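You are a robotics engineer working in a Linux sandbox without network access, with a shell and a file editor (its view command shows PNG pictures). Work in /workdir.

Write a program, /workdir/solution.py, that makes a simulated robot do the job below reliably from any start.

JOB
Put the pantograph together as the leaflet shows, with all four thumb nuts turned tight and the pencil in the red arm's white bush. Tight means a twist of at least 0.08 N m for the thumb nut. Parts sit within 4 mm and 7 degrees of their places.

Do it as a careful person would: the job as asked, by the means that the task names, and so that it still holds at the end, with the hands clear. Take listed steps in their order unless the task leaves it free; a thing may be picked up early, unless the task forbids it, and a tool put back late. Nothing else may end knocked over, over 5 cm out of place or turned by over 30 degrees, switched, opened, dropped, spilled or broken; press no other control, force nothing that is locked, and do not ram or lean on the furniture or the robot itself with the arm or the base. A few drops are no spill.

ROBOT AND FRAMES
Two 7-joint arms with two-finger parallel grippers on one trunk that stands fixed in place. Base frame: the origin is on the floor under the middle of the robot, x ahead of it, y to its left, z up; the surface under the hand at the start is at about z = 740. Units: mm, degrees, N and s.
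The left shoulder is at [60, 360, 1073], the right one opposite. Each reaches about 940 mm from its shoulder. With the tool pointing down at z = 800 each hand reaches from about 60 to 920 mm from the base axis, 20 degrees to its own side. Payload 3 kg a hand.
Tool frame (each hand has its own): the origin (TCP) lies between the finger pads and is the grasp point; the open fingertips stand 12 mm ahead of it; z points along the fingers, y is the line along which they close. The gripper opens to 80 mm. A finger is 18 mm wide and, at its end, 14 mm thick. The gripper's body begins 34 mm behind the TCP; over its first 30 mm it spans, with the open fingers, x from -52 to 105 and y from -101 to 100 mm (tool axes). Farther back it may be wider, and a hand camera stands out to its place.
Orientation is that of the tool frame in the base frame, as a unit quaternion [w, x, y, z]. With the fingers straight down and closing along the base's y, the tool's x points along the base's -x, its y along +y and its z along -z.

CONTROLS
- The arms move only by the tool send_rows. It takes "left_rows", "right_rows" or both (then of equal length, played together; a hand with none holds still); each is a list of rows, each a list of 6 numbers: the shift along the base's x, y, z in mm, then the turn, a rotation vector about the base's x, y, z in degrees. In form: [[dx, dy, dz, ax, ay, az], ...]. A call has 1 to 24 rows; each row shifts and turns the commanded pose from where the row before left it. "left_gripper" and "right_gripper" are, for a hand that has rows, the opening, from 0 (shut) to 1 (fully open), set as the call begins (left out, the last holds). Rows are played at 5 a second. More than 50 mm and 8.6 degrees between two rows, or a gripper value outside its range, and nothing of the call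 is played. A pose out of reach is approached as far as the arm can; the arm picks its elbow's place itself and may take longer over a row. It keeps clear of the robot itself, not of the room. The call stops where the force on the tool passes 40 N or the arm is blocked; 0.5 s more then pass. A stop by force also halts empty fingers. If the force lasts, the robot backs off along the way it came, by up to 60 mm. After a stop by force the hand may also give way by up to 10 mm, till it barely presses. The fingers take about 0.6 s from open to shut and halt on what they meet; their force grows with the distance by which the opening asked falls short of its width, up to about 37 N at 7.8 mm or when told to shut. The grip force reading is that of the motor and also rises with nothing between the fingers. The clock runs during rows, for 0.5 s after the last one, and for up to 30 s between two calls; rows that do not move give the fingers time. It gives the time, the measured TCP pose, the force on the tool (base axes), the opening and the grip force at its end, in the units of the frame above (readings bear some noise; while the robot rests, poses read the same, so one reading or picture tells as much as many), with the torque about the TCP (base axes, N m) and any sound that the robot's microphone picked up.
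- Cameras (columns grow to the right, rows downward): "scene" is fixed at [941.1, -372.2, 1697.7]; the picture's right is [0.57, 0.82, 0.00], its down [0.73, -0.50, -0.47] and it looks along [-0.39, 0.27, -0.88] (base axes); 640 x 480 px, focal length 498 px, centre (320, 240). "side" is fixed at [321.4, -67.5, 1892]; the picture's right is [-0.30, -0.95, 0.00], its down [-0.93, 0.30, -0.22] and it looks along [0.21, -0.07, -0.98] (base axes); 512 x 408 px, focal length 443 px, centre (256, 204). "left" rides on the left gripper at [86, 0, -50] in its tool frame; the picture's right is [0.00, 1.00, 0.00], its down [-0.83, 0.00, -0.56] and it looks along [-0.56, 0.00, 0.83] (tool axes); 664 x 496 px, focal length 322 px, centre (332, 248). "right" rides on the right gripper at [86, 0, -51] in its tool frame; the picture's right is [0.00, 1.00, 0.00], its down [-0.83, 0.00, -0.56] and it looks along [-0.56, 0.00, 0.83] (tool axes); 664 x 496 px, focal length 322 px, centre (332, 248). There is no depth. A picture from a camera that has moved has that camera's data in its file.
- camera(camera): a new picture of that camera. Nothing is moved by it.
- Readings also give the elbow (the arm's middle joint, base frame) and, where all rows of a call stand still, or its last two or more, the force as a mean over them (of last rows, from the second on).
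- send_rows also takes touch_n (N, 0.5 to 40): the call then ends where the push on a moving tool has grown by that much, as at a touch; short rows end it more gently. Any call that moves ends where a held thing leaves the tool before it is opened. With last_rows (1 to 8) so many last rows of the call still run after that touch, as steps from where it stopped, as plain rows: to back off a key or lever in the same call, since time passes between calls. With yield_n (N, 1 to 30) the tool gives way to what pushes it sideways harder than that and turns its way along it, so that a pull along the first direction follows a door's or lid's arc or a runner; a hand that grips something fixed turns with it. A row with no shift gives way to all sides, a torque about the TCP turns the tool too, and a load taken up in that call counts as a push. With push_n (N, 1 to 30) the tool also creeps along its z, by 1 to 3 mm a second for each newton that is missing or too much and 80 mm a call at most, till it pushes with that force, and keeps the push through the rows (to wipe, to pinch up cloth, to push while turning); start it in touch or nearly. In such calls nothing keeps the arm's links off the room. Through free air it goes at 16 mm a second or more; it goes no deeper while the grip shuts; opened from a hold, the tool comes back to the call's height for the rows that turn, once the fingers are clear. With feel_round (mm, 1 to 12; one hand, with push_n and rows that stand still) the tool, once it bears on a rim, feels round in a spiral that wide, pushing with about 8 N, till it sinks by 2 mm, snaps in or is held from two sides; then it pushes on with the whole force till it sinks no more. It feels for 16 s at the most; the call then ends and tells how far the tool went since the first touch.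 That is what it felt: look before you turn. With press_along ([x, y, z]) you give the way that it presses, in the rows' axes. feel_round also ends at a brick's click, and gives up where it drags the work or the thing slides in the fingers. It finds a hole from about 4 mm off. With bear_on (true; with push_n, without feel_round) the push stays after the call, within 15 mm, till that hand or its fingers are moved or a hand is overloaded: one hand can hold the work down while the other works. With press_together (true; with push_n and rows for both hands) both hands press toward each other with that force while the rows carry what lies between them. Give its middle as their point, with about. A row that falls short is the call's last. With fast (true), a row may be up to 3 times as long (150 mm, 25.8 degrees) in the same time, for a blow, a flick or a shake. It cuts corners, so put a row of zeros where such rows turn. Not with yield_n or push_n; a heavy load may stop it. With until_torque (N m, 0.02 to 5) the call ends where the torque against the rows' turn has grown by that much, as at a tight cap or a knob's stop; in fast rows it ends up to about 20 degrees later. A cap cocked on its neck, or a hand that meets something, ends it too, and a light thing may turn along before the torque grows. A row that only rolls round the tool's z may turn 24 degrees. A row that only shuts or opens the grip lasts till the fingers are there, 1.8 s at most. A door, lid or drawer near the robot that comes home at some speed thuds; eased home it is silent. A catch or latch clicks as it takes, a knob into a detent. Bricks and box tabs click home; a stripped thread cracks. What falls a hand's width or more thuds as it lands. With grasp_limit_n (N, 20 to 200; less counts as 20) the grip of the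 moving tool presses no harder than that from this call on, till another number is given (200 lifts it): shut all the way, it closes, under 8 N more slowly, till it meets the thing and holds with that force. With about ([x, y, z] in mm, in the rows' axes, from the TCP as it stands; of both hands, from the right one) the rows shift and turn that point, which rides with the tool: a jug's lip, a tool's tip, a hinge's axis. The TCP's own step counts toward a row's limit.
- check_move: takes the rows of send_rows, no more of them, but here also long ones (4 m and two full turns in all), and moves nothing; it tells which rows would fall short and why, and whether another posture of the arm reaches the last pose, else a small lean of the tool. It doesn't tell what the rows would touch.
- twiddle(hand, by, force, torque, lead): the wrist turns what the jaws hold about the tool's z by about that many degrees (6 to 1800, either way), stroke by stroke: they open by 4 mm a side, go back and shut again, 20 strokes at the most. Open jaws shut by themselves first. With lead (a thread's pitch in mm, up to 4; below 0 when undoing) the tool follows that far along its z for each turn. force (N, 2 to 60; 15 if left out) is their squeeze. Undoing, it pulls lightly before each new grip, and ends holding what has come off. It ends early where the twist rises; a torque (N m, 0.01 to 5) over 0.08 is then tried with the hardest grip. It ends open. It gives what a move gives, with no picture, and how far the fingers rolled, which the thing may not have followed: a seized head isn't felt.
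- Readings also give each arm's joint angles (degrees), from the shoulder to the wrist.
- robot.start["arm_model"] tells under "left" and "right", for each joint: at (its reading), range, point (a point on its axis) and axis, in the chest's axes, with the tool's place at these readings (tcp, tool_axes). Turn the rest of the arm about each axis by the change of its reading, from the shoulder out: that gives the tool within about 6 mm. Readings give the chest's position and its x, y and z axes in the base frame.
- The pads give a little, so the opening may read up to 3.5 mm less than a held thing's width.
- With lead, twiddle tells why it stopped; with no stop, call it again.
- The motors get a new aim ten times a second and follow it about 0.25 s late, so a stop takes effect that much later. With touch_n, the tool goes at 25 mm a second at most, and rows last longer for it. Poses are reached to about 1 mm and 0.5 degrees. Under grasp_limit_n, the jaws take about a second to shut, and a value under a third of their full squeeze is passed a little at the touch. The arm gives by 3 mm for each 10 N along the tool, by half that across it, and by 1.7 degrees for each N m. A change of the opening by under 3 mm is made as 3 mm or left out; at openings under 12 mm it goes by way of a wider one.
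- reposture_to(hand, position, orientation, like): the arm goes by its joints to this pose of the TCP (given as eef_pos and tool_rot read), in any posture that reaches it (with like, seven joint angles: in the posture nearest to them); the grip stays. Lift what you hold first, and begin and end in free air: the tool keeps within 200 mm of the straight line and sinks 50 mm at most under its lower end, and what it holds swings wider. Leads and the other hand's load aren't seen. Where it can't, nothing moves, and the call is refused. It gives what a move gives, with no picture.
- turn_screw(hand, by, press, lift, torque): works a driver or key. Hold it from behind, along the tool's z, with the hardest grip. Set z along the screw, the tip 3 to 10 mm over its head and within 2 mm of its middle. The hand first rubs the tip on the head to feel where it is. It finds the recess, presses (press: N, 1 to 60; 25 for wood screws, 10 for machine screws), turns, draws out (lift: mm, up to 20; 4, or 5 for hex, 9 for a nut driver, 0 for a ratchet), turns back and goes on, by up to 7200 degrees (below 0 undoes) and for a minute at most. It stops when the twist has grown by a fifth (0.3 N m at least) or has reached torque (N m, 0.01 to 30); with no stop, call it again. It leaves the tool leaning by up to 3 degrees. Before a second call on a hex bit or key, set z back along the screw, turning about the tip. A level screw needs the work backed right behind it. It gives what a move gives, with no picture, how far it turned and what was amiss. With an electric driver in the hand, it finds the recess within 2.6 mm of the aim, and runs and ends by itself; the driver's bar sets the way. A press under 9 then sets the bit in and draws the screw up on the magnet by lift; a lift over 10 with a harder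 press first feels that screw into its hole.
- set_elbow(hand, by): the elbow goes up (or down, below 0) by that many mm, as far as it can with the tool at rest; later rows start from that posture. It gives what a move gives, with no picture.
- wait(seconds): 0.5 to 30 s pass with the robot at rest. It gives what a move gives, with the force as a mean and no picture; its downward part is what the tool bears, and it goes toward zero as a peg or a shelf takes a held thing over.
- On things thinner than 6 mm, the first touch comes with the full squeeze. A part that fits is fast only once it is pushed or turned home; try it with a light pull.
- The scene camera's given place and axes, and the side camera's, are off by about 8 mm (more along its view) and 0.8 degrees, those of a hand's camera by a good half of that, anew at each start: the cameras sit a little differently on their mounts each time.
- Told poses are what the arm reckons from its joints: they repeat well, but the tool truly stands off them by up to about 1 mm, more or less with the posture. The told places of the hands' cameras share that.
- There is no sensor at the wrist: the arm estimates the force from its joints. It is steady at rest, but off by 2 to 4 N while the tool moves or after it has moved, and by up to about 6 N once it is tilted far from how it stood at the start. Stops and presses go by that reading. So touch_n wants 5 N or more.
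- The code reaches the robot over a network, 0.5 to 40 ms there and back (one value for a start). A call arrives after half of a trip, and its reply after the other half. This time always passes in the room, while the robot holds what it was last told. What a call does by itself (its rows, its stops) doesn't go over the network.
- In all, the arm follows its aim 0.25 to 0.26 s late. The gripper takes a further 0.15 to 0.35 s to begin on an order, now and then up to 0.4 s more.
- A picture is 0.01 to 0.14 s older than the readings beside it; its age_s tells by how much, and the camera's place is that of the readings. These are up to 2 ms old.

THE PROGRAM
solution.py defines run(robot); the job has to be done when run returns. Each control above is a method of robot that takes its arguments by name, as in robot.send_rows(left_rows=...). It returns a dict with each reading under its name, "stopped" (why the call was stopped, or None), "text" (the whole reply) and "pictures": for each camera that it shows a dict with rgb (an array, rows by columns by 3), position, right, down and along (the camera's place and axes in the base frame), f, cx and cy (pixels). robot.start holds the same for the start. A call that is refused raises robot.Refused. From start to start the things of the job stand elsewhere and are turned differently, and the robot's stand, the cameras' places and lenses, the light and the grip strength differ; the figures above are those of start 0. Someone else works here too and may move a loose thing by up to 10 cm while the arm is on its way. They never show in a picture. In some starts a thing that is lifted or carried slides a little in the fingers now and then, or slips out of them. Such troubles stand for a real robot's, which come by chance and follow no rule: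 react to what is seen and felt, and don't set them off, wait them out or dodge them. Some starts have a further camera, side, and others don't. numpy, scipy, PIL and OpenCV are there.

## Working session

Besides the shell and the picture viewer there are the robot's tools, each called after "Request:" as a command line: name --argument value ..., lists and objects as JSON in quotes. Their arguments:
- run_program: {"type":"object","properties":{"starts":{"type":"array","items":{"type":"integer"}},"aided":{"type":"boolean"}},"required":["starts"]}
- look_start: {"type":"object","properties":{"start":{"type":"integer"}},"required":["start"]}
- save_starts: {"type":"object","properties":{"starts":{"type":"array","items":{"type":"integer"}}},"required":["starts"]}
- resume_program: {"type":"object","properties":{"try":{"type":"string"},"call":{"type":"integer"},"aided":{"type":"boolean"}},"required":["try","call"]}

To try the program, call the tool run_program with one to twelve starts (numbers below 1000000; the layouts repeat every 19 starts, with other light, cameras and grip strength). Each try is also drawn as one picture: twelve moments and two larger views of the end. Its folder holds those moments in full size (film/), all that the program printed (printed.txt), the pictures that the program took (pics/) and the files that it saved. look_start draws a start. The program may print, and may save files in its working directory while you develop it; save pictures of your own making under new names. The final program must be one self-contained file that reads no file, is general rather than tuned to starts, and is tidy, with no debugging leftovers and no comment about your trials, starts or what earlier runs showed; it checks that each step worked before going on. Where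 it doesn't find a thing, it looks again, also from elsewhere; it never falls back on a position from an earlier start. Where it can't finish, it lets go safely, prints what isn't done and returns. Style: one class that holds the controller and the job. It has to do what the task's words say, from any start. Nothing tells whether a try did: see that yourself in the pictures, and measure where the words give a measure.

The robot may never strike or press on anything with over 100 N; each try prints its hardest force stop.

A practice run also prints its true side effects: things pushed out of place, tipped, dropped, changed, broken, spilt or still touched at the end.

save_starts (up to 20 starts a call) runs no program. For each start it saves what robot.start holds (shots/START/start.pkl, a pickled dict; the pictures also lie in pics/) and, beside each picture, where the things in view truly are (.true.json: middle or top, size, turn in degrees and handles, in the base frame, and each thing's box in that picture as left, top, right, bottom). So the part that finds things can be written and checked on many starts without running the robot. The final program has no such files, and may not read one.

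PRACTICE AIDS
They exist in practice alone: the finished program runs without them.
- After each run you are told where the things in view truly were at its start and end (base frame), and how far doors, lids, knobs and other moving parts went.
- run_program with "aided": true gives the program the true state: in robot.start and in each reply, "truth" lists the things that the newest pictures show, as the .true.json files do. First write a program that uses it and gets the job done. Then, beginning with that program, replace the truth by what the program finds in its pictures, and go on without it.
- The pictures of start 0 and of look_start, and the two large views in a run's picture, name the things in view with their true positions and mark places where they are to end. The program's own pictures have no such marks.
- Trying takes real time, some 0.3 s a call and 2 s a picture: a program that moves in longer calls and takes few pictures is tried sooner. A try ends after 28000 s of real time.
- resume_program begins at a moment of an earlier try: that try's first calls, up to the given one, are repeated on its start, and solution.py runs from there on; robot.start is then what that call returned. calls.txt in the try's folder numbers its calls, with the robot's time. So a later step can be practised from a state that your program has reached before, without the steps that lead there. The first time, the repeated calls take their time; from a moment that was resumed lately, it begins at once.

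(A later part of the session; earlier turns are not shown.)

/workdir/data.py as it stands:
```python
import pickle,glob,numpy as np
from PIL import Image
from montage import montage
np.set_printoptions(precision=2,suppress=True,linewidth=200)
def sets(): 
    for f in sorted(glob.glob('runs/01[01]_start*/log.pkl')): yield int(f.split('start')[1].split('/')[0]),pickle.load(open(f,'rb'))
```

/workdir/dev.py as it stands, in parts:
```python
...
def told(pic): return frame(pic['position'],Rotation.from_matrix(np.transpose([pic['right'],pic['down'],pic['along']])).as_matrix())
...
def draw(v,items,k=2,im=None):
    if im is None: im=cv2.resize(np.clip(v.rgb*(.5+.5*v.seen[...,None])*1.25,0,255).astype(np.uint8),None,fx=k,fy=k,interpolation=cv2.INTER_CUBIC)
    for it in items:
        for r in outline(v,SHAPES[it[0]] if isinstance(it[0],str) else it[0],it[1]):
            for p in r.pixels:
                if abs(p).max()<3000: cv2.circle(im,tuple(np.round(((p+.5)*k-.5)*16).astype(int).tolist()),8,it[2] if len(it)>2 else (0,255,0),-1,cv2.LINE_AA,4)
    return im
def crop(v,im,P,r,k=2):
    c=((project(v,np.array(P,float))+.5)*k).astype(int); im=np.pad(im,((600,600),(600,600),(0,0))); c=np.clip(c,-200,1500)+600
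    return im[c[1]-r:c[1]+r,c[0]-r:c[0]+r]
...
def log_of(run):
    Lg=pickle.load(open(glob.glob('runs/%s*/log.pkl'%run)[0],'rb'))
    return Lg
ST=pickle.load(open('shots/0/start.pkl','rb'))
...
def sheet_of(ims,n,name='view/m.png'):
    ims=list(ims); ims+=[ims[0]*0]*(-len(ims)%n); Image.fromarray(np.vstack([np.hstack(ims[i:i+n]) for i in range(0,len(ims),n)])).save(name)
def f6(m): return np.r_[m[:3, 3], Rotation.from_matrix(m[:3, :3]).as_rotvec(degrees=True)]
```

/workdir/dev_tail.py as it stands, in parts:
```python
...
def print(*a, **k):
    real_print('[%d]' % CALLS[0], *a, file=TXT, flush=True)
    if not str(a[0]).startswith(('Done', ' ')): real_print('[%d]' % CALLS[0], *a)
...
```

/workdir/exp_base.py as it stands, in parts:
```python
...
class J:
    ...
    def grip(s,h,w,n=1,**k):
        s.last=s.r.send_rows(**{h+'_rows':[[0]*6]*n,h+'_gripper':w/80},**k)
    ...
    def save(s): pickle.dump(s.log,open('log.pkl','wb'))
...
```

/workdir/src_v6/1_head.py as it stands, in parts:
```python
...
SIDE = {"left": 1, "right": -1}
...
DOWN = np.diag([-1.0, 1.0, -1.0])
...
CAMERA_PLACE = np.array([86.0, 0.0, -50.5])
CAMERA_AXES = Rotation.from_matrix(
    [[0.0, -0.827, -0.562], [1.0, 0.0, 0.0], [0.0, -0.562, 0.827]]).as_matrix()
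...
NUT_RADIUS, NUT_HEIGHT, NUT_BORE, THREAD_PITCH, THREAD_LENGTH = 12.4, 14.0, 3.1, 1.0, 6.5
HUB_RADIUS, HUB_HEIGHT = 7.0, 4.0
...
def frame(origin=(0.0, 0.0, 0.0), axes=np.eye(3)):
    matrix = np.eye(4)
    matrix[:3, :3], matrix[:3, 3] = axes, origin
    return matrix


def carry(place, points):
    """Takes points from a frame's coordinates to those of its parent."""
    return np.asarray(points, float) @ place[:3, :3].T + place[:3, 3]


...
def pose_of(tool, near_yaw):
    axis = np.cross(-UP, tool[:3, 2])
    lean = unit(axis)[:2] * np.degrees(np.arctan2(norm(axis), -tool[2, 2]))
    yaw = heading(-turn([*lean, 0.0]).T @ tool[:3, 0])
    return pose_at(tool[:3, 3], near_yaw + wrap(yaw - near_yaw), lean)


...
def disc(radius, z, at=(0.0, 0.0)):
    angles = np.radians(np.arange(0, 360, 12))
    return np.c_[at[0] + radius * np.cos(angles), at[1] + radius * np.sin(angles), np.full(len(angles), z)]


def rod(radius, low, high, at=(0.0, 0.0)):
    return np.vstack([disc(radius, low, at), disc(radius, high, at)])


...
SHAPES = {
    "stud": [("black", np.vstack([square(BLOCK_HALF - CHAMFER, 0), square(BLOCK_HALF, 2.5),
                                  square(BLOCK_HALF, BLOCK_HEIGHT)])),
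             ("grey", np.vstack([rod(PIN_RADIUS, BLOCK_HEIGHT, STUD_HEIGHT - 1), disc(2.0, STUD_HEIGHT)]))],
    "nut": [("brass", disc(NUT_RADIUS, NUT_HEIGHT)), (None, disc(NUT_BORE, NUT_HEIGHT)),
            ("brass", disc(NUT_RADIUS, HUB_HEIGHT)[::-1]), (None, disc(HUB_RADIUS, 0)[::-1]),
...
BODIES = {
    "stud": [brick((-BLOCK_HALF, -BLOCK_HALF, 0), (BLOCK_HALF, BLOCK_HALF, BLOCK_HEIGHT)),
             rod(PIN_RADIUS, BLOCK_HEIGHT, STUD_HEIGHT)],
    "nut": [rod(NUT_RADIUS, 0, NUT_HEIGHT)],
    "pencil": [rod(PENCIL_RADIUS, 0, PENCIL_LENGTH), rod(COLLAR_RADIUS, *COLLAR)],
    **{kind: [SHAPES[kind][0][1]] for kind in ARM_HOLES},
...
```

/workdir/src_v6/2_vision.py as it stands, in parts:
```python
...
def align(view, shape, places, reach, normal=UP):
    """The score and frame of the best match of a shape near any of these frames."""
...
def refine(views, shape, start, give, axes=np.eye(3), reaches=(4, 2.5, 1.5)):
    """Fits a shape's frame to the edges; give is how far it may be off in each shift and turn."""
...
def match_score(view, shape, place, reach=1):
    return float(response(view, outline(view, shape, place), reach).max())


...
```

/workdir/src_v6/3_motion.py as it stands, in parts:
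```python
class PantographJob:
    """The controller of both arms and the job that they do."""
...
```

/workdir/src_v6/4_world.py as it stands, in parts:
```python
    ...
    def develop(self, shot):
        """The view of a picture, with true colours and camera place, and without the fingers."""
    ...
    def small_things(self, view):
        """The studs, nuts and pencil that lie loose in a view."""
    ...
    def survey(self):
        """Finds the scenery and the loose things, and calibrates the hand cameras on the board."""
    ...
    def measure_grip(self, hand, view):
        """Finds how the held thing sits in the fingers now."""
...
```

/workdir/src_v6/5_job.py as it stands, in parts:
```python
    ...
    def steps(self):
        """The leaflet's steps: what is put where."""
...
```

```bash
cd /workdir; ls runs/029_start210 runs/029_start210/pics | tr '\n' ' '; echo; sed -n '290,430p' runs/029_start210/calls.txt | awk '{printf "%s %s %s | ", $1,$2,$4}'
```

```text
runs/029_start210: calls.txt film film.png pics printed.txt solution.py  runs/029_start210/pics: 000_left.json 000_left.png 000_right.json 000_right.png 000_scene.json 000_scene.png 000_side.json 000_side.png 002_right.json 002_right.png 004_right.json 004_right.png 007_left.json 007_left.png 009_left.json 009_left.png 011_left.json 011_left.png 015_left.json 015_left.png 018_left.json 018_left.png 020_left.json 020_left.png 022_left.json 022_left.png 027_right.json 027_right.png 029_right.json 029_right.png 031_right.json 031_right.png 034_right.json 034_right.png 038_left.json 038_left.png 052_left.json 052_left.png 058_left.json 058_left.png 062_right.json 062_right.png 072_right.json 072_right.png 083_right.json 083_right.png 085_right.json 085_right.png 088_right.json 088_right.png 090_right.json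 090_right.png 100_right.json 100_right.png 110_right.json 110_right.png 113_right.json 113_right.png 115_right.json 115_right.png 119_left.json 119_left.png 132_left.json 132_left.png 140_left.json 140_left.png 172_left.json 172_left.png 175_left.json 175_left.png 177_left.json 177_left.png 180_left.json 180_left.png 182_left.json 182_left.png 185_left.json 185_left.png 193_left.json 193_left.png 203_left.json 203_left.png 205_left.json 205_left.png 212_left.json 212_left.png 221_left.json 221_left.png 224_left.json 224_left.png 235_left.json 235_left.png 260_left.json 260_left.png 263_left.json 263_left.png 292_left.json 292_left.png 295_left.json 295_left.png 323_left.json 323_left.png 326_left.json 326_left.png 329_left.json 329_left.png 336_left.json 336_left.png 345_left.json 345_left.png 348_left.json 348_left.png 358_left.json 358_left.png 386_left.json 386_left.png 390_left.json 390_left.png 418_left.json 418_left.png 421_left.json 421_left.png 449_left.json 449_left.png 
290 523.2 camera | 291 528.6 send_rows | 292 528.7 camera | 293 530.5 send_rows | 294 531.5 send_rows | 295 534.0 send_rows | 296 535.1 send_rows | 297 536.9 send_rows | 298 539.2 send_rows | 299 539.3 camera | 300 541.2 send_rows | 301 542.2 send_rows | 302 543.1 send_rows | 303 544.0 send_rows | 304 545.0 send_rows | 305 549.1 send_rows | 306 550.1 send_rows | 307 551.8 send_rows | 308 551.9 camera | 309 557.5 send_rows | 310 557.5 camera | 311 561.1 send_rows | 312 562.0 send_rows | 313 563.0 send_rows | 314 563.9 send_rows | 315 564.8 send_rows | 316 567.4 send_rows | 317 568.3 send_rows | 318 570.0 send_rows | 319 573.0 send_rows | 320 573.0 camera | 321 574.4 send_rows | 322 575.3 send_rows | 323 576.3 send_rows | 324 577.2 send_rows | 325 578.1 send_rows | 326 580.0 send_rows | 327 580.9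 send_rows | 328 581.9 send_rows | 329 582.8 send_rows | 330 583.7 send_rows | 331 584.7 send_rows | 332 586.6 send_rows | 333 587.5 send_rows | 334 588.4 send_rows | 335 589.4 send_rows | 336 590.3 send_rows | 337 591.2 send_rows | 338 593.2 send_rows | 339 594.1 send_rows | 340 595.1 send_rows | 341 596.0 send_rows | 342 597.0 send_rows | 343 597.9 send_rows | 344 599.7 send_rows | 345 616.8 send_rows | 346 617.9 send_rows | 347 618.0 camera | 348 619.2 send_rows | 349 622.1 send_rows | 350 622.1 camera | 351 623.4 send_rows | 352 624.3 send_rows | 353 625.2 send_rows | 354 626.2 send_rows | 355 627.2 send_rows | 356 628.2 send_rows | 357 629.1 send_rows | 358 630.0 send_rows | 359 631.0 send_rows | 360 631.9 send_rows | 361 632.9 send_rows | 362 633.9 send_rows | 363 634.8 send_rows | 364 635.8 send_rows | 365 636.7 send_rows | 366 637.6 send_rows | 367 638.6 send_rows | 368 639.7 send_rows | 369 640.6 send_rows | 370 641.5 send_rows | 371 642.5 send_rows | 372 643.4 send_rows | 373 644.3 send_rows | 374 645.5 send_rows | 375 662.5 send_rows | 376 663.9 send_rows | 377 663.9 camera | 378 665.1 send_rows | 379 667.0 send_rows | 380 667.0 camera | 381 668.5 send_rows | 382 669.4 send_rows | 383 670.4 send_rows | 384 671.3 send_rows | 385 672.2 send_rows | 386 673.5 send_rows | 387 674.5 send_rows | 388 675.4 send_rows | 389 676.3 send_rows | 390 677.3 send_rows | 391 678.2 send_rows | 392 679.4 send_rows | 393 680.4 send_rows | 394 681.3 send_rows | 395 682.2 send_rows | 396 683.2 send_rows | 397 684.1 send_rows | 398 685.2 send_rows | 399 686.2 send_rows | 400 687.1 send_rows | 401 688.0 send_rows | 402 689.0 send_rows | 403 689.9 send_rows | 404 691.0 send_rows | 405 708.0 send_rows | 406 709.3 send_rows | 407 709.3 camera | 408 710.3 send_rows | 409 711.6 send_rows |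 410 714.3 send_rows | 411 715.6 send_rows | 412 717.0 send_rows | 413 718.4 send_rows | 414 719.8 send_rows | 415 721.1 send_rows | 416 722.5 send_rows | 417 723.9 send_rows | 418 725.3 send_rows | 419 726.6 send_rows | 420 728.0 send_rows | 421 729.3 send_rows | 422 730.7 send_rows | 423 732.0 send_rows | 424 733.5 send_rows | 425 734.5 send_rows | 426 735.4 send_rows | 427 737.1 send_rows | 428 741.5 send_rows | 
```

View /workdir/runs/029_start210/film.png

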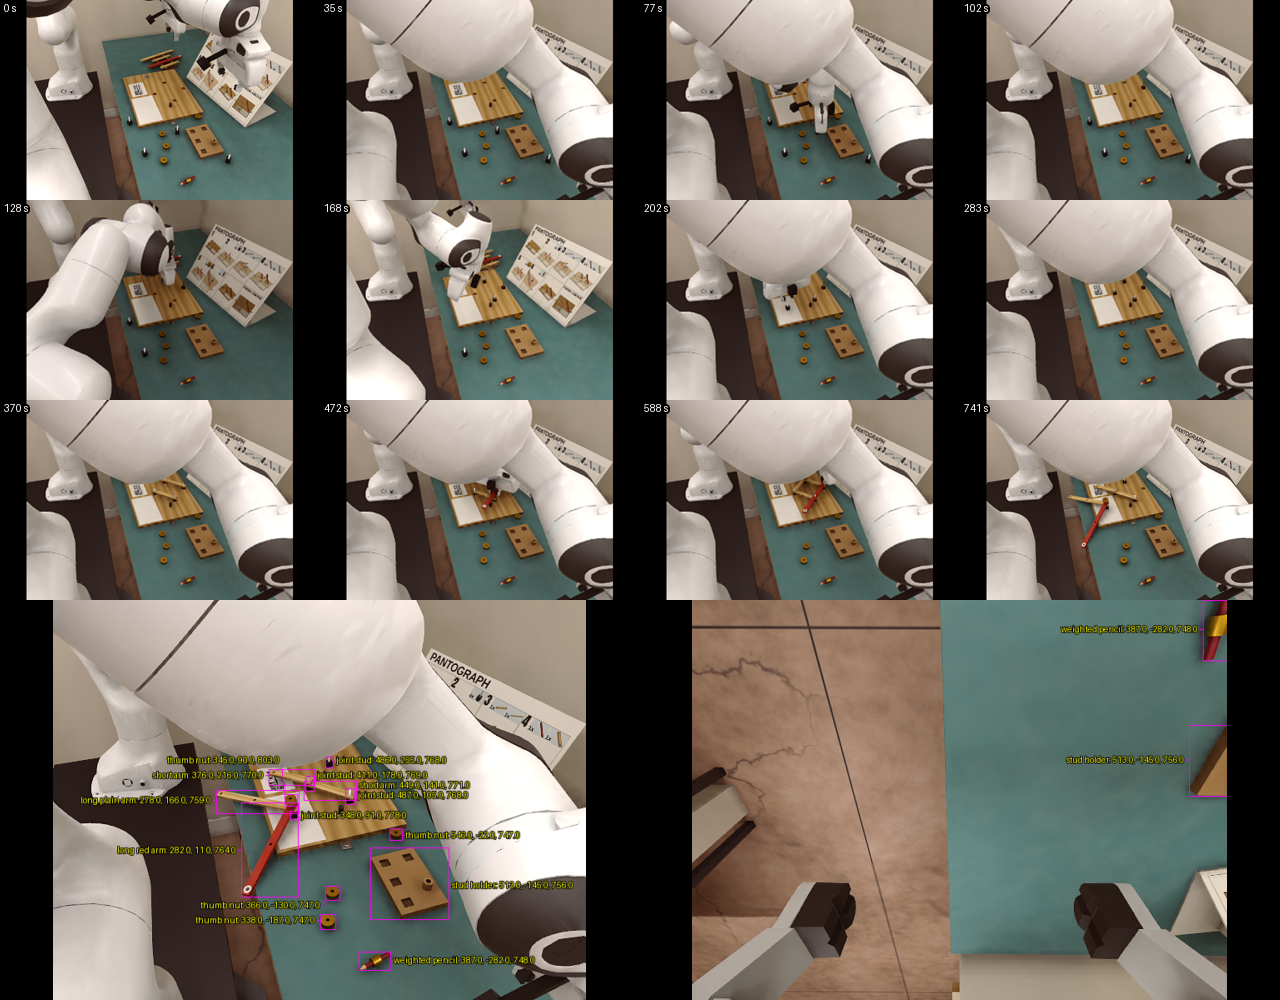

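```bash
cd /workdir; python - <<'E'
from PIL import Image, ImageDraw
import json
ims=[]
for n in (345,348,358,386,390,418,421,449):
    im=Image.open('runs/029_start210/pics/%d_left.png'%n).convert('RGB').crop((132,140,532,496)).resize((400,356)); ImageDraw.Draw(im).text((5,5),str(n),fill=(255,255,0)); ims.append(im)
    j=json.load(open('runs/029_start210/pics/%d_left.json'%n)); print(n,{k:v for k,v in j.items() if k in('position','along')})
s=Image.new('RGB',(1600,712))
for i,im in enumerate(ims): s.paste(im,(400*(i%4),356*(i//4)))
s.save('view/m.png')
E
```

```text
345 {'position': [387.4, 152.4, 904.2], 'along': [0.377, 0.3967, -0.837]}
348 {'position': [280.0, -70.0, 876.0], 'along': [0.5588, -0.0008, -0.8293]}
358 {'position': [470.0, 180.8, 871.0], 'along': [0.5592, -0.0015, -0.829]}
386 {'position': [472.5, 180.2, 848.2], 'along': [0.5756, 0.0009, -0.8178]}
390 {'position': [537.8, 274.4, 855.8], 'along': [0.1586, -0.6302, -0.76]}
418 {'position': [535.1, 281.6, 839.3], 'along': [0.1575, -0.6455, -0.7474]}
421 {'position': [584.2, 263.4, 871.0], 'along': [-0.1359, -0.4546, -0.8803]}
449 {'position': [581.9, 265.9, 861.5], 'along': [-0.1164, -0.444, -0.8884]}
```

View /workdir/view/m.png

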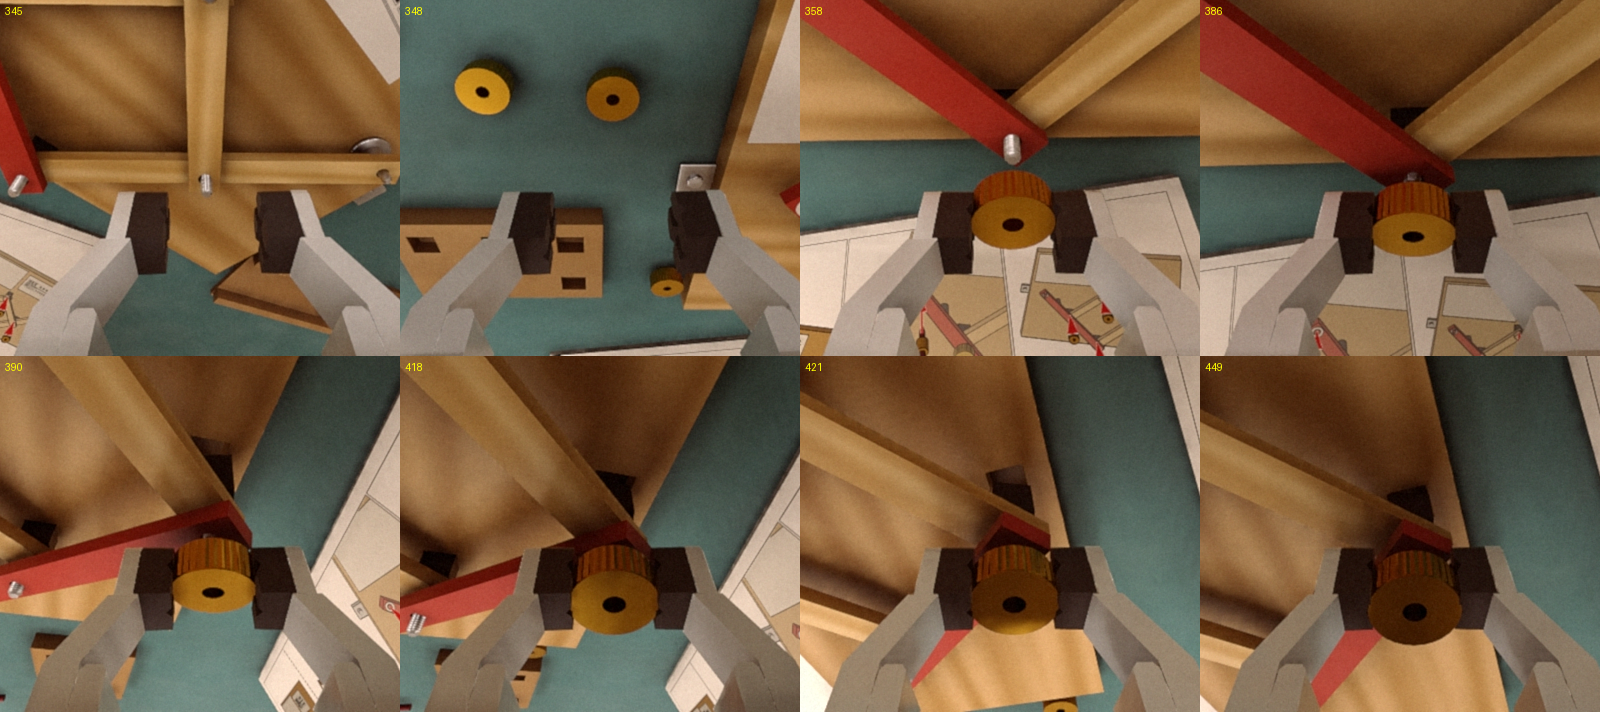

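```bash
cd /workdir; cat > rp.py <<'E'
from dev import *
import json
def shot_of(run,n,hand,opening):
    p=json.load(open('runs/%s/pics/%03d_%s.json'%(run,n,hand))); p['rgb']=np.array(Image.open('runs/%s/pics/%03d_%s.png'%(run,n,hand)).convert('RGB'))
    t=told(p); return SimpleNamespace(hand=hand,picture=p,told=t,tool=t@inv(frame(CAMERA_PLACE,CAMERA_AXES)),opening=opening)
def job_from(run):
    import glob,os
    names=sorted(os.path.basename(f)[:-4] for f in glob.glob('runs/%s/pics/*.png'%run) if not os.path.basename(f).startswith('000'))
    S=[shot_of(run,int(n[:3]),n[4:],80) for n in names[:13]]
    j=PantographJob(SimpleNamespace(Refused=KeyError,start=ST)); it=iter(S)
    j.travel=lambda *a:None; j.shoot=lambda h:next(it); j.viewpoint=lambda *a:None
    j.survey(); del j.travel,j.shoot,j.viewpoint
    return j
E
cat > t54.py <<'E'
from rp import *
run='029_start210'; j=job_from(run); print(f6(j.board),j.offset)
pickle.dump({k:v for k,v in vars(j).items() if k not in('robot','troubles')},open('j210.pkl','wb'))
v=j.develop(shot_of(run,348,'left',36)); print([(t.kind,f6(t.place).round(1),round(t.score,2)) for t in j.small_things(v)], f6(v.tool))
G=j.steps(); print('seat',f6(G[8].seats[0]))
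j.held['left']=h=SimpleNamespace(kind='nut',grip=inv(frame((0,0,15),DOWN)),width=24.8,attitude=np.eye(3))
ims=[]
for n in (358,386,390,418,421,449):
    v=j.develop(shot_of(run,n,'left',24)); g0=h.grip.copy(); j.measure_grip('left',v); P=v.tool@h.grip
    print(n,'tool',pose_of(v.tool,0).round(1),'grip',f6(h.grip@frame((0,0,0),DOWN)).round(1),'score %.2f'%match_score(v,SHAPES['nut'],P),'vs seat',f6(inv(G[8].seats[0])@P).round(1))
    ims.append(crop(v,draw(v,[('nut',P)],k=3),carry(P,(0,0,7)),220,3))
sheet_of(ims,3)
E
python t54.py
```

```text
[412.41 180.44 755.19   0.04   0.1    0.02] {'left': array([-0.82, -0.79,  0.19]), 'right': array([0., 0., 0.])}
[('nut', array([369.6, -68.4, 741.2,   0. ,  -0. ,   0.7]), 0.86), ('nut', array([ 365.4, -129.7,  741.2,   -0. ,   -0. ,    0.9]), 0.85), ('nut', array([ 337.5, -186.9,  741.2,   -0. ,   -0. ,    0.6]), 0.84)] [ 364.98  -70.56  825.36    0.49 -179.77    0.42]
seat [559.43 180.47 787.44   0.04   0.1    0.02]
358 tool [555.  179.6 820.4   0.1   0.2  -0.4] grip [-0.  -0.3 12.   0.1  1.6  0. ] score 0.66 vs seat [-4.5 -1.2 21.   0.   1.7 -0.4]
386 tool [558.5 178.6 799.3   0.7  -0.9  -0.9] grip [-0.  -0.3  8.9 -0.1  6.5  0. ] score 0.64 vs seat [-0.8 -2.1  2.9  0.8  5.4 -0.9]
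390 tool [559.7 185.5 815.3  -6.2  -1.1 -75.3] grip [-0.  -0.3  9.1 -0.3  7.2  0.1] score 0.66 vs seat [  0.2   3.9  18.8   0.5   0.7 -75.4]
418 tool [556.2 191.7 800.6  -7.3  -1.6 -76.1] grip [-1.1 -0.2  4.1 -0.4 -5.7  0. ] score 0.68 vs seat [ -3.    9.6   9.2  -8.5 -11.4 -75.7]
421 tool [ 561.3  185.3  812.1    5.8   -0.9 -105.5] grip [-1.1 -0.2  4.1 -0.4 -6.   0. ] score 0.61 vs seat [   1.5    4.3   20.5   -0.3    0.  -105.5]
449 tool [ 560.3  188.5  801.3    6.5   -2.2 -105.4] grip [-1.1 -0.2  1.5 -0.4 -8.8  0. ] score 0.61 vs seat [   0.5    7.3   12.2   -1.2   -2.2 -105.5]
```

View /workdir/view/m.png

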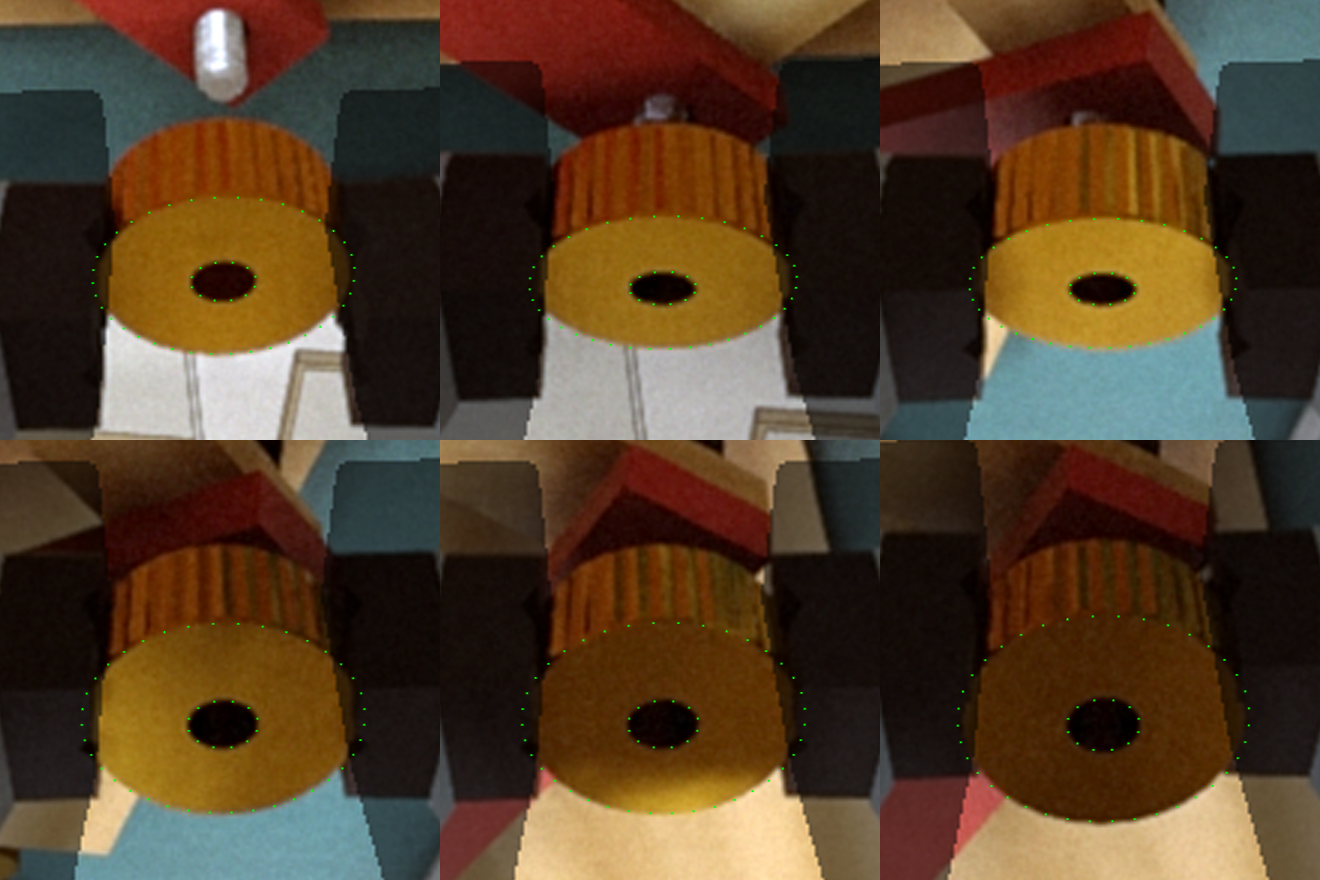

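```bash
cd /workdir; cat > t55.py <<'E'
from rp import *
run='029_start210'; j=PantographJob(SimpleNamespace(Refused=KeyError,start=ST)); vars(j).update(pickle.load(open('j210.pkl','rb')))
G=j.steps(); g=frame((-5,0,15),DOWN)
ims=[]
full=[("brass", disc(NUT_RADIUS, NUT_HEIGHT)), (None, disc(NUT_BORE, NUT_HEIGHT)), (None, rod(NUT_RADIUS,HUB_HEIGHT,NUT_HEIGHT))]
for n in (358,386,390):
    v=j.develop(shot_of(run,n,'left',24)); v.seen[:]=1
    P=align(v,SHAPES['nut'],[v.tool@g],16,v.tool[:3,0])[1]
    P=refine([v],full,P,(5,1,5,1,10,1),v.tool[:3,:3],(4,3,2,1.5,1.5)); g=inv(v.tool)@P
    print(n,'tool',pose_of(v.tool,0).round(1),'grip',f6(g@frame((0,0,0),DOWN)).round(1),'score %.2f'%match_score(v,SHAPES['nut'],P),'vs seat',f6(inv(G[8].seats[0])@P).round(1))
    im=draw(v,[(full,P),('stud',G[0].seats[0],(255,0,255)),([(None,BODIES['red arm'][0])],G[6].seats[0],(0,255,255))],k=3)
    ims.append(crop(v,im,carry(P,(0,0,-5)),260,3))
sheet_of(ims,3)
E
python t55.py; sed -n '305,312p' runs/029_start210/calls.txt; cat runs/029_start210/pics/358_left.json
```

```text
358 tool [555.  179.6 820.4   0.1   0.2  -0.4] grip [-4.  -0.2 14.5  0.6 -0.5  0. ] score 0.90 vs seat [-0.5 -1.1 18.4 -0.5 -0.4 -0.4]
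386 tool [558.5 178.6 799.3   0.7  -0.9  -0.9] grip [-4.1  0.1 11.5 -1.1  5.2  0.1] score 0.88 vs seat [ 3.3 -1.7  0.4  1.8  4.2 -0.9]
390 tool [559.7 185.5 815.3  -6.2  -1.1 -75.3] grip [-3.2  0.  11.1 -1.3  5.9  0.1] score 0.83 vs seat [  1.3   0.7  17.2   0.5  -1.  -75.3]
305 549.1 s send_rows
306 550.1 s send_rows
307 551.8 s send_rows
308 551.9 s camera
309 557.5 s send_rows
310 557.5 s camera
311 561.1 s send_rows
312 562.0 s send_rows
{"position": [470.0, 180.8, 871.0], "right": [0.0063, 1.0, 0.0025], "down": [0.829, -0.0067, 0.5592], "along": [0.5592, -0.0015, -0.829], "f": 321.5, "cx": 332.0, "cy": 248.0, "age_s": 0.118}
```

View /workdir/view/m.png

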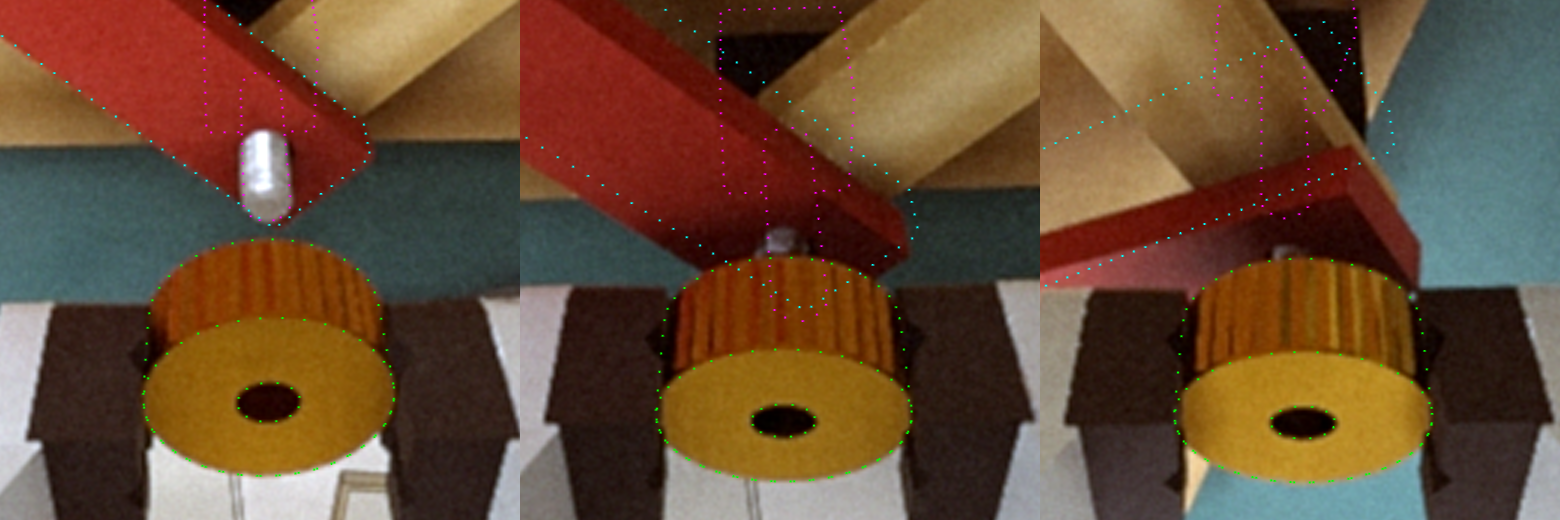

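```bash
cd /workdir; cat > t56.py <<'E'
from dev import *
import glob
np.set_printoptions(precision=1,suppress=True,linewidth=200)
for run in sorted(glob.glob('runs/025*'))+sorted(glob.glob('runs/018*'))+sorted(glob.glob('runs/024*')):
    L=log_of(run[5:]); out=[]
    for h in SIDE:
        B=np.array([l['shot'].tool[:3,3]-l['read'][h+'_eef_pos'] for l in L if l['shot'].hand==h]); m=np.median(B,0); d=norm(B-m,axis=1)
        out.append('%s med %s sd %s max %.1f'%(h[0],m,B.std(0),d.max()))
    print(run[5:],*out)
E
python t56.py
```

```text
025_start146 l med [-0.5 -0.7  0. ] sd [0.2 0.2 0.2] max 0.5 r med [ 0.4 -0.1  0.1] sd [0.2 0.2 0.2] max 0.6
025_start147 l med [-1.1  0.4 -0.2] sd [0.1 0.2 0.1] max 0.4 r med [-0.3 -0.6  0. ] sd [0.1 0.2 0.1] max 0.5
025_start148 l med [ 0.6  0.9 -0.1] sd [0.2 0.2 0.2] max 0.7 r med [-0.6  0.2  0.1] sd [0.2 0.2 0.1] max 0.6
025_start149 l med [ 0.4 -0.8 -0. ] sd [0.1 0.2 0.2] max 0.5 r med [ 0.2  0.3 -0. ] sd [0.2 0.2 0.2] max 0.8
025_start150 l med [ 0.7 -0.3  0.1] sd [0.2 0.2 0.2] max 0.7 r med [-0.   0.4  0. ] sd [0.2 0.2 0.3] max 0.8
025_start151 l med [-0.5 -0.7 -0.1] sd [0.2 0.2 0.2] max 0.6 r med [ 0.5 -0.2  0.1] sd [0.2 0.2 0.2] max 0.5
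025_start152 l med [0.5 0.4 0. ] sd [0.2 0.2 0.1] max 0.5 r med [-0.6  0.1  0. ] sd [0.2 0.2 0.1] max 0.6
025_start153 l med [ 0. -1. -0.] sd [0.2 0.2 0.1] max 0.5 r med [-1.1  0.1 -0.8] sd [0.5 1.1 0.5] max 2.8
025_start154 l med [-0.8  1.  -0.2] sd [0.2 0.2 0.2] max 0.6 r med [-0.7 -0.6 -0.1] sd [0.1 0.2 0.3] max 0.5
025_start155 l med [-0.8  0.4 -0.1] sd [0.2 0.1 0.2] max 0.5 r med [-0.3 -0.6 -0. ] sd [0.1 0.1 0.1] max 0.4
025_start156 l med [ 0.9  0.2 -0.1] sd [0.3 0.2 0.2] max 0.7 r med [-0.4  0.7  0.1] sd [0.2 0.2 0.2] max 0.6
025_start157 l med [ 0.7  0.2 -0. ] sd [0.2 0.2 0.2] max 0.7 r med [-0.5  0.3  0. ] sd [0.2 0.2 0.2] max 0.6
018_start100 l med [ 0.2  0.8 -0.1] sd [0.2 0.2 0.2] max 0.5 r med [-0.7 -0.1 -0. ] sd [0.2 0.2 0.2] max 0.5
018_start101 l med [ 0.   1.1 -0. ] sd [0.2 0.2 0.2] max 0.7 r med [-0.8 -0.3 -0. ] sd [0.2 0.2 0.2] max 0.5
018_start102 l med [-1.  -0.6 -0.1] sd [0.2 0.2 0.2] max 0.5 r med [ 0.5 -0.5  0.1] sd [0.2 0.2 0.2] max 0.5
018_start103 l med [-1.4  1.1 -1.5] sd [1.4 1.3 0.3] max 4.2 r med [-0.8 -0.1 -0. ] sd [0.2 0.2 0.1] max 0.5
018_start104 l med [-1.  -0.6 -0.1] sd [0.2 0.2 0.2] max 0.5 r med [ 0.5 -0.5 -0. ] sd [0.1 0.2 0.1] max 0.5
018_start105 l med [-0.9 -0.  -0.1] sd [0.2 0.2 0.1] max 0.7 r med [ 0.2 -0.5  0. ] sd [0.2 0.2 0.2] max 0.6
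018_start106 l med [ 0.   1.3 -0. ] sd [0.2 0.2 0.2] max 0.5 r med [-0.9 -0.2  0. ] sd [0.1 0.2 0.2] max 0.5
018_start109 l med [-0.5 -1.  -0. ] sd [0.2 0.1 0.1] max 0.5 r med [0.6 0.1 0.1] sd [0.2 0.2 0.1] max 0.5
018_start111 l med [ 0.4 -0.7 -0.1] sd [0.2 0.2 0.2] max 0.6 r med [0.2 0.4 0. ] sd [0.2 0.2 0.1] max 0.6
018_start112 l med [-1.2  0.4 -0. ] sd [0.2 0.2 0.2] max 0.6 r med [-0.1 -0.8  0.1] sd [0.2 0.2 0.1] max 0.4
018_start95 l med [-1.1 -0.6 -0.1] sd [0.1 0.2 0.3] max 0.6 r med [ 0.3 -0.7 -0.1] sd [0.2 0.2 0.1] max 0.8
018_start96 l med [ 0.9 -0.1 -0.1] sd [0.2 0.2 0.2] max 0.6 r med [-0.3  0.6  0.1] sd [0.2 0.2 0.2] max 0.5
024_start134 l med [0.9 0.1 0. ] sd [0.2 0.2 0.2] max 0.7 r med [-0.4  0.6  0.1] sd [0.2 0.2 0.2] max 0.6
024_start135 l med [-0.8  0.4 -0.1] sd [0.2 0.2 0.2] max 0.7 r med [-0.4 -0.5 -0. ] sd [0.1 0.2 0.2] max 0.7
024_start136 l med [ 0.3  1.2 -0. ] sd [0.2 0.2 0.2] max 0.7 r med [-0.9  0.   0.1] sd [0.2 0.1 0.2] max 0.6
024_start137 l med [ 0.7 -0.  -0. ] sd [0.2 0.2 0.2] max 0.5 r med [-0.3  0.4  0. ] sd [0.2 0.2 0.1] max 0.5
024_start138 l med [-1.2 -0.3 -0.2] sd [0.2 0.2 0.2] max 0.6 r med [ 0.3 -0.2 -0. ] sd [0.2 0.2 0.2] max 0.6
024_start139 l med [ 0.4  0.9 -0.1] sd [0.1 0.2 0.2] max 0.5 r med [-0.9  0.1  0.1] sd [0.2 0.2 0.2] max 0.6
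024_start140 l med [-0.3  0.8 -0. ] sd [0.2 0.2 0.2] max 0.6 r med [-0.6 -0.4  0.1] sd [0.2 0.2 0.2] max 0.7
024_start141 l med [ 0.5  0.8 -0. ] sd [0.2 0.2 0.2] max 0.7 r med [-0.8  0.2 -0. ] sd [0.1 0.2 0.2] max 0.6
024_start142 l med [ 0.7 -0.2 -0. ] sd [0.2 0.2 0.2] max 0.5 r med [-0.2  0.5  0.1] sd [0.1 0.2 0.2] max 0.5
024_start143 l med [-0.8 -0.5 -0.1] sd [0.2 0.2 0.2] max 0.5 r med [ 0.3 -0.3  0. ] sd [0.2 0.2 0.2] max 0.7
024_start144 l med [ 0.4  0.9 -0.1] sd [0.2 0.2 0.2] max 0.7 r med [-0.9  0.3  0. ] sd [0.2 0.2 0.2] max 0.7
024_start145 l med [ 0.1  0.9 -0.1] sd [0.2 0.2 0.2] max 0.5 r med [-0.7 -0.1 -0. ] sd [0.1 0.1 0.1] max 0.4
```

```bash
cd /workdir; cat > t57.py <<'E'
from dev import *
np.set_printoptions(precision=1,suppress=True,linewidth=200)
for run,h in (('018_start103','left'),('025_start153','right'),('025_start150','right')):
    L=[l for l in log_of(run) if l['shot'].hand==h]
    A=[];b=[];rot=[]
    for l in L:
        w,x,y,z=l['read'][h+'_tool_rot']; R=Rotation.from_quat([x,y,z,w]).as_matrix(); d=l['shot'].tool[:3,3]-l['read'][h+'_eef_pos']
        A.append(np.c_[np.eye(3),R]); b.append(d); rot.append(Rotation.from_matrix(R.T@l['shot'].tool[:3,:3]).as_rotvec(degrees=True))
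    A=np.vstack(A); b=np.concatenate(b); x=np.linalg.lstsq(np.vstack([A,.1*np.eye(6)]),np.r_[b,np.zeros(6)],rcond=None)[0]
    print(run,'base',x[:3],'tool',x[3:],'resid',(A@x-b).reshape(-1,3).std(0),'rot',np.mean(rot,0).round(2),np.std(rot,0).round(2))
E
python t57.py
python - <<'E'
import pickle,glob,numpy as np
from scipy.spatial.transform import Rotation
np.set_printoptions(precision=1,suppress=True,linewidth=200)
for f in sorted(glob.glob('/workdir/shots/*/start.pkl'),key=lambda f:int(f.split('/')[-2])):
    s=pickle.load(open(f,'rb')); o=[]
    for h in ('left','right'):
        w,x,y,z=s[h+'_tool_rot']; R=Rotation.from_quat([x,y,z,w]).as_matrix(); p=s['pictures'][h]
        o.append((R.T@(np.array(p['position'])-s[h+'_eef_pos']), (R.T@p['along']*100).round(1), p['f']))
    print(f.split('/')[-2],*o[0],*o[1])
E
```

```text
018_start103 base [ 0.3  1.  -0.1] tool [ 2.2 -0.1  1.5] resid [0.2 0.2 0.1] rot [ 0.  -0.   0.1] [0.1 0.  0. ]
025_start153 base [ 0.6  0.2 -0.1] tool [1.9 0.1 1. ] resid [0.2 0.2 0.2] rot [-0.  -0.   0.1] [0.1 0.  0.1]
025_start150 base [ 0.1  0.6 -0. ] tool [ 0.2 -0.  -0. ] resid [0.2 0.2 0.3] rot [ 0.1 -0.1 -0. ] [0.  0.1 0. ]
0 [ 85.2   0.1 -50.3] [-56.2  -0.1  82.7] 321.5 [ 86.6   0.5 -50.7] [-56.1  -0.2  82.7] 321.5
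1 [ 86.3  -0.6 -50.3] [-56.3  -0.2  82.6] 321.5 [ 85.6   0.1 -50.4] [-56.3  -0.1  82.6] 321.5
2 [ 85.2  -1.1 -50.4] [-56.4  -0.   82.6] 321.5 [ 85.7   0.9 -50.7] [-56.4  -0.   82.6] 321.5
3 [ 86.1  -1.4 -50.4] [-56.2   0.1  82.7] 321.5 [ 85.1   0.5 -50.7] [-56.3  -0.   82.6] 321.5
4 [ 85.6   0.9 -50.1] [-56.3  -0.1  82.7] 321.5 [ 86.9   0.2 -50.6] [-56.1  -0.2  82.7] 321.5
5 [ 85.6  -0.7 -50.5] [-56.4   0.   82.6] 321.5 [ 86.2   0.6 -50.6] [-56.4  -0.1  82.6] 321.5
6 [ 85.4  -0.1 -50.4] [-56.2   0.2  82.7] 321.5 [ 86.4   0.6 -50.4] [-56.2   0.2  82.7] 321.5
7 [ 87.    0.6 -50.1] [-56.2   0.   82.7] 321.5 [ 86.5  -0.9 -50.5] [-56.2   0.1  82.7] 321.5
8 [ 87.4   0.3 -50.4] [-56.3  -0.1  82.6] 321.5 [ 86.   -0.9 -50.6] [-56.4  -0.   82.6] 321.5
9 [ 85.6  -0.1 -50.5] [-56.2  -0.   82.7] 321.5 [ 86.3   0.4 -50.5] [-56.3  -0.   82.6] 321.5
10 [ 85.2   0.5 -50.8] [-56.2  -0.   82.7] 321.5 [ 86.8   0.9 -50.4] [-56.3   0.   82.6] 321.5
11 [ 86.1  -0.9 -50.1] [-56.3  -0.1  82.6] 321.5 [ 85.7   0.5 -50.6] [-56.3  -0.1  82.7] 321.5
12 [ 85.9   0.6 -50.5] [-56.2   0.   82.7] 321.5 [ 86.6   0.3 -50.4] [-56.2   0.   82.7] 321.5
13 [ 86.2   0.9 -50.4] [-56.2   0.1  82.7] 321.5 [ 86.6  -0.6 -50.4] [-56.2   0.1  82.7] 321.5
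14 [ 85.6  -0.4 -50.4] [-56.2  -0.1  82.7] 321.5 [ 86.4   0.6 -50.3] [-56.2  -0.   82.7] 321.5
15 [ 86.2   0.8 -50.3] [-56.4  -0.   82.6] 321.5 [ 86.9  -0.2 -50.2] [-56.4  -0.1  82.6] 321.5
16 [ 87.2  -0.6 -50.4] [-56.1   0.   82.8] 321.5 [ 85.7  -0.2 -50.2] [-56.2  -0.   82.7] 321.5
17 [ 87.1  -0.8 -50.2] [-56.2  -0.2  82.7] 321.5 [ 85.7  -0.2 -50.6] [-56.2  -0.2  82.7] 321.5
18 [ 85.2   0.3 -50.6] [-56.1   0.2  82.8] 321.5 [ 86.6   0.5 -50.5] [-56.2   0.2  82.7] 321.5
```

Request:
save_starts --starts '[103,153,200,201,202,203,204,205,206,207,208,209,210,211,83,149,154,147,134,135]'

```text
shots/103: start.pkl, pics/000_scene.true.json, pics/000_right.true.json, pics/000_left.true.json, pics/000_side.true.json
shots/153: start.pkl, pics/000_scene.true.json, pics/000_right.true.json, pics/000_left.true.json, pics/000_side.true.json
shots/200: start.pkl, pics/000_scene.true.json, pics/000_right.true.json, pics/000_left.true.json, pics/000_side.true.json
shots/201: start.pkl, pics/000_scene.true.json, pics/000_right.true.json, pics/000_left.true.json, pics/000_side.true.json
shots/202: start.pkl, pics/000_scene.true.json, pics/000_right.true.json, pics/000_left.true.json, pics/000_side.true.json
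shots/203: start.pkl, pics/000_scene.true.json, pics/000_right.true.json, pics/000_left.true.json, pics/000_side.true.json
shots/204: start.pkl, pics/000_scene.true.json, pics/000_right.true.json, pics/000_left.true.json, pics/000_side.true.json
shots/205: start.pkl, pics/000_scene.true.json, pics/000_right.true.json, pics/000_left.true.json, pics/000_side.true.json
shots/206: start.pkl, pics/000_scene.true.json, pics/000_right.true.json, pics/000_left.true.json, pics/000_side.true.json
shots/207: start.pkl, pics/000_scene.true.json, pics/000_right.true.json, pics/000_left.true.json, pics/000_side.true.json
shots/208: start.pkl, pics/000_scene.true.json, pics/000_right.true.json, pics/000_left.true.json, pics/000_side.true.json
shots/209: start.pkl, pics/000_scene.true.json, pics/000_right.true.json, pics/000_left.true.json, pics/000_side.true.json
shots/210: start.pkl, pics/000_scene.true.json, pics/000_right.true.json, pics/000_left.true.json, pics/000_side.true.json
shots/211: start.pkl, pics/000_scene.true.json, pics/000_right.true.json, pics/000_left.true.json, pics/000_side.true.json
shots/83: start.pkl, pics/000_scene.true.json, pics/000_right.true.json, pics/000_left.true.json, pics/000_side.true.json
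shots/149: start.pkl, pics/000_scene.true.json, pics/000_right.true.json, pics/000_left.true.json, pics/000_side.true.json
shots/154: start.pkl, pics/000_scene.true.json, pics/000_right.true.json, pics/000_left.true.json, pics/000_side.true.json
shots/147: start.pkl, pics/000_scene.true.json, pics/000_right.true.json, pics/000_left.true.json, pics/000_side.true.json
shots/134: start.pkl, pics/000_scene.true.json, pics/000_right.true.json, pics/000_left.true.json, pics/000_side.true.json
shots/135: start.pkl, pics/000_scene.true.json, pics/000_right.true.json, pics/000_left.true.json, pics/000_side.true.json
```

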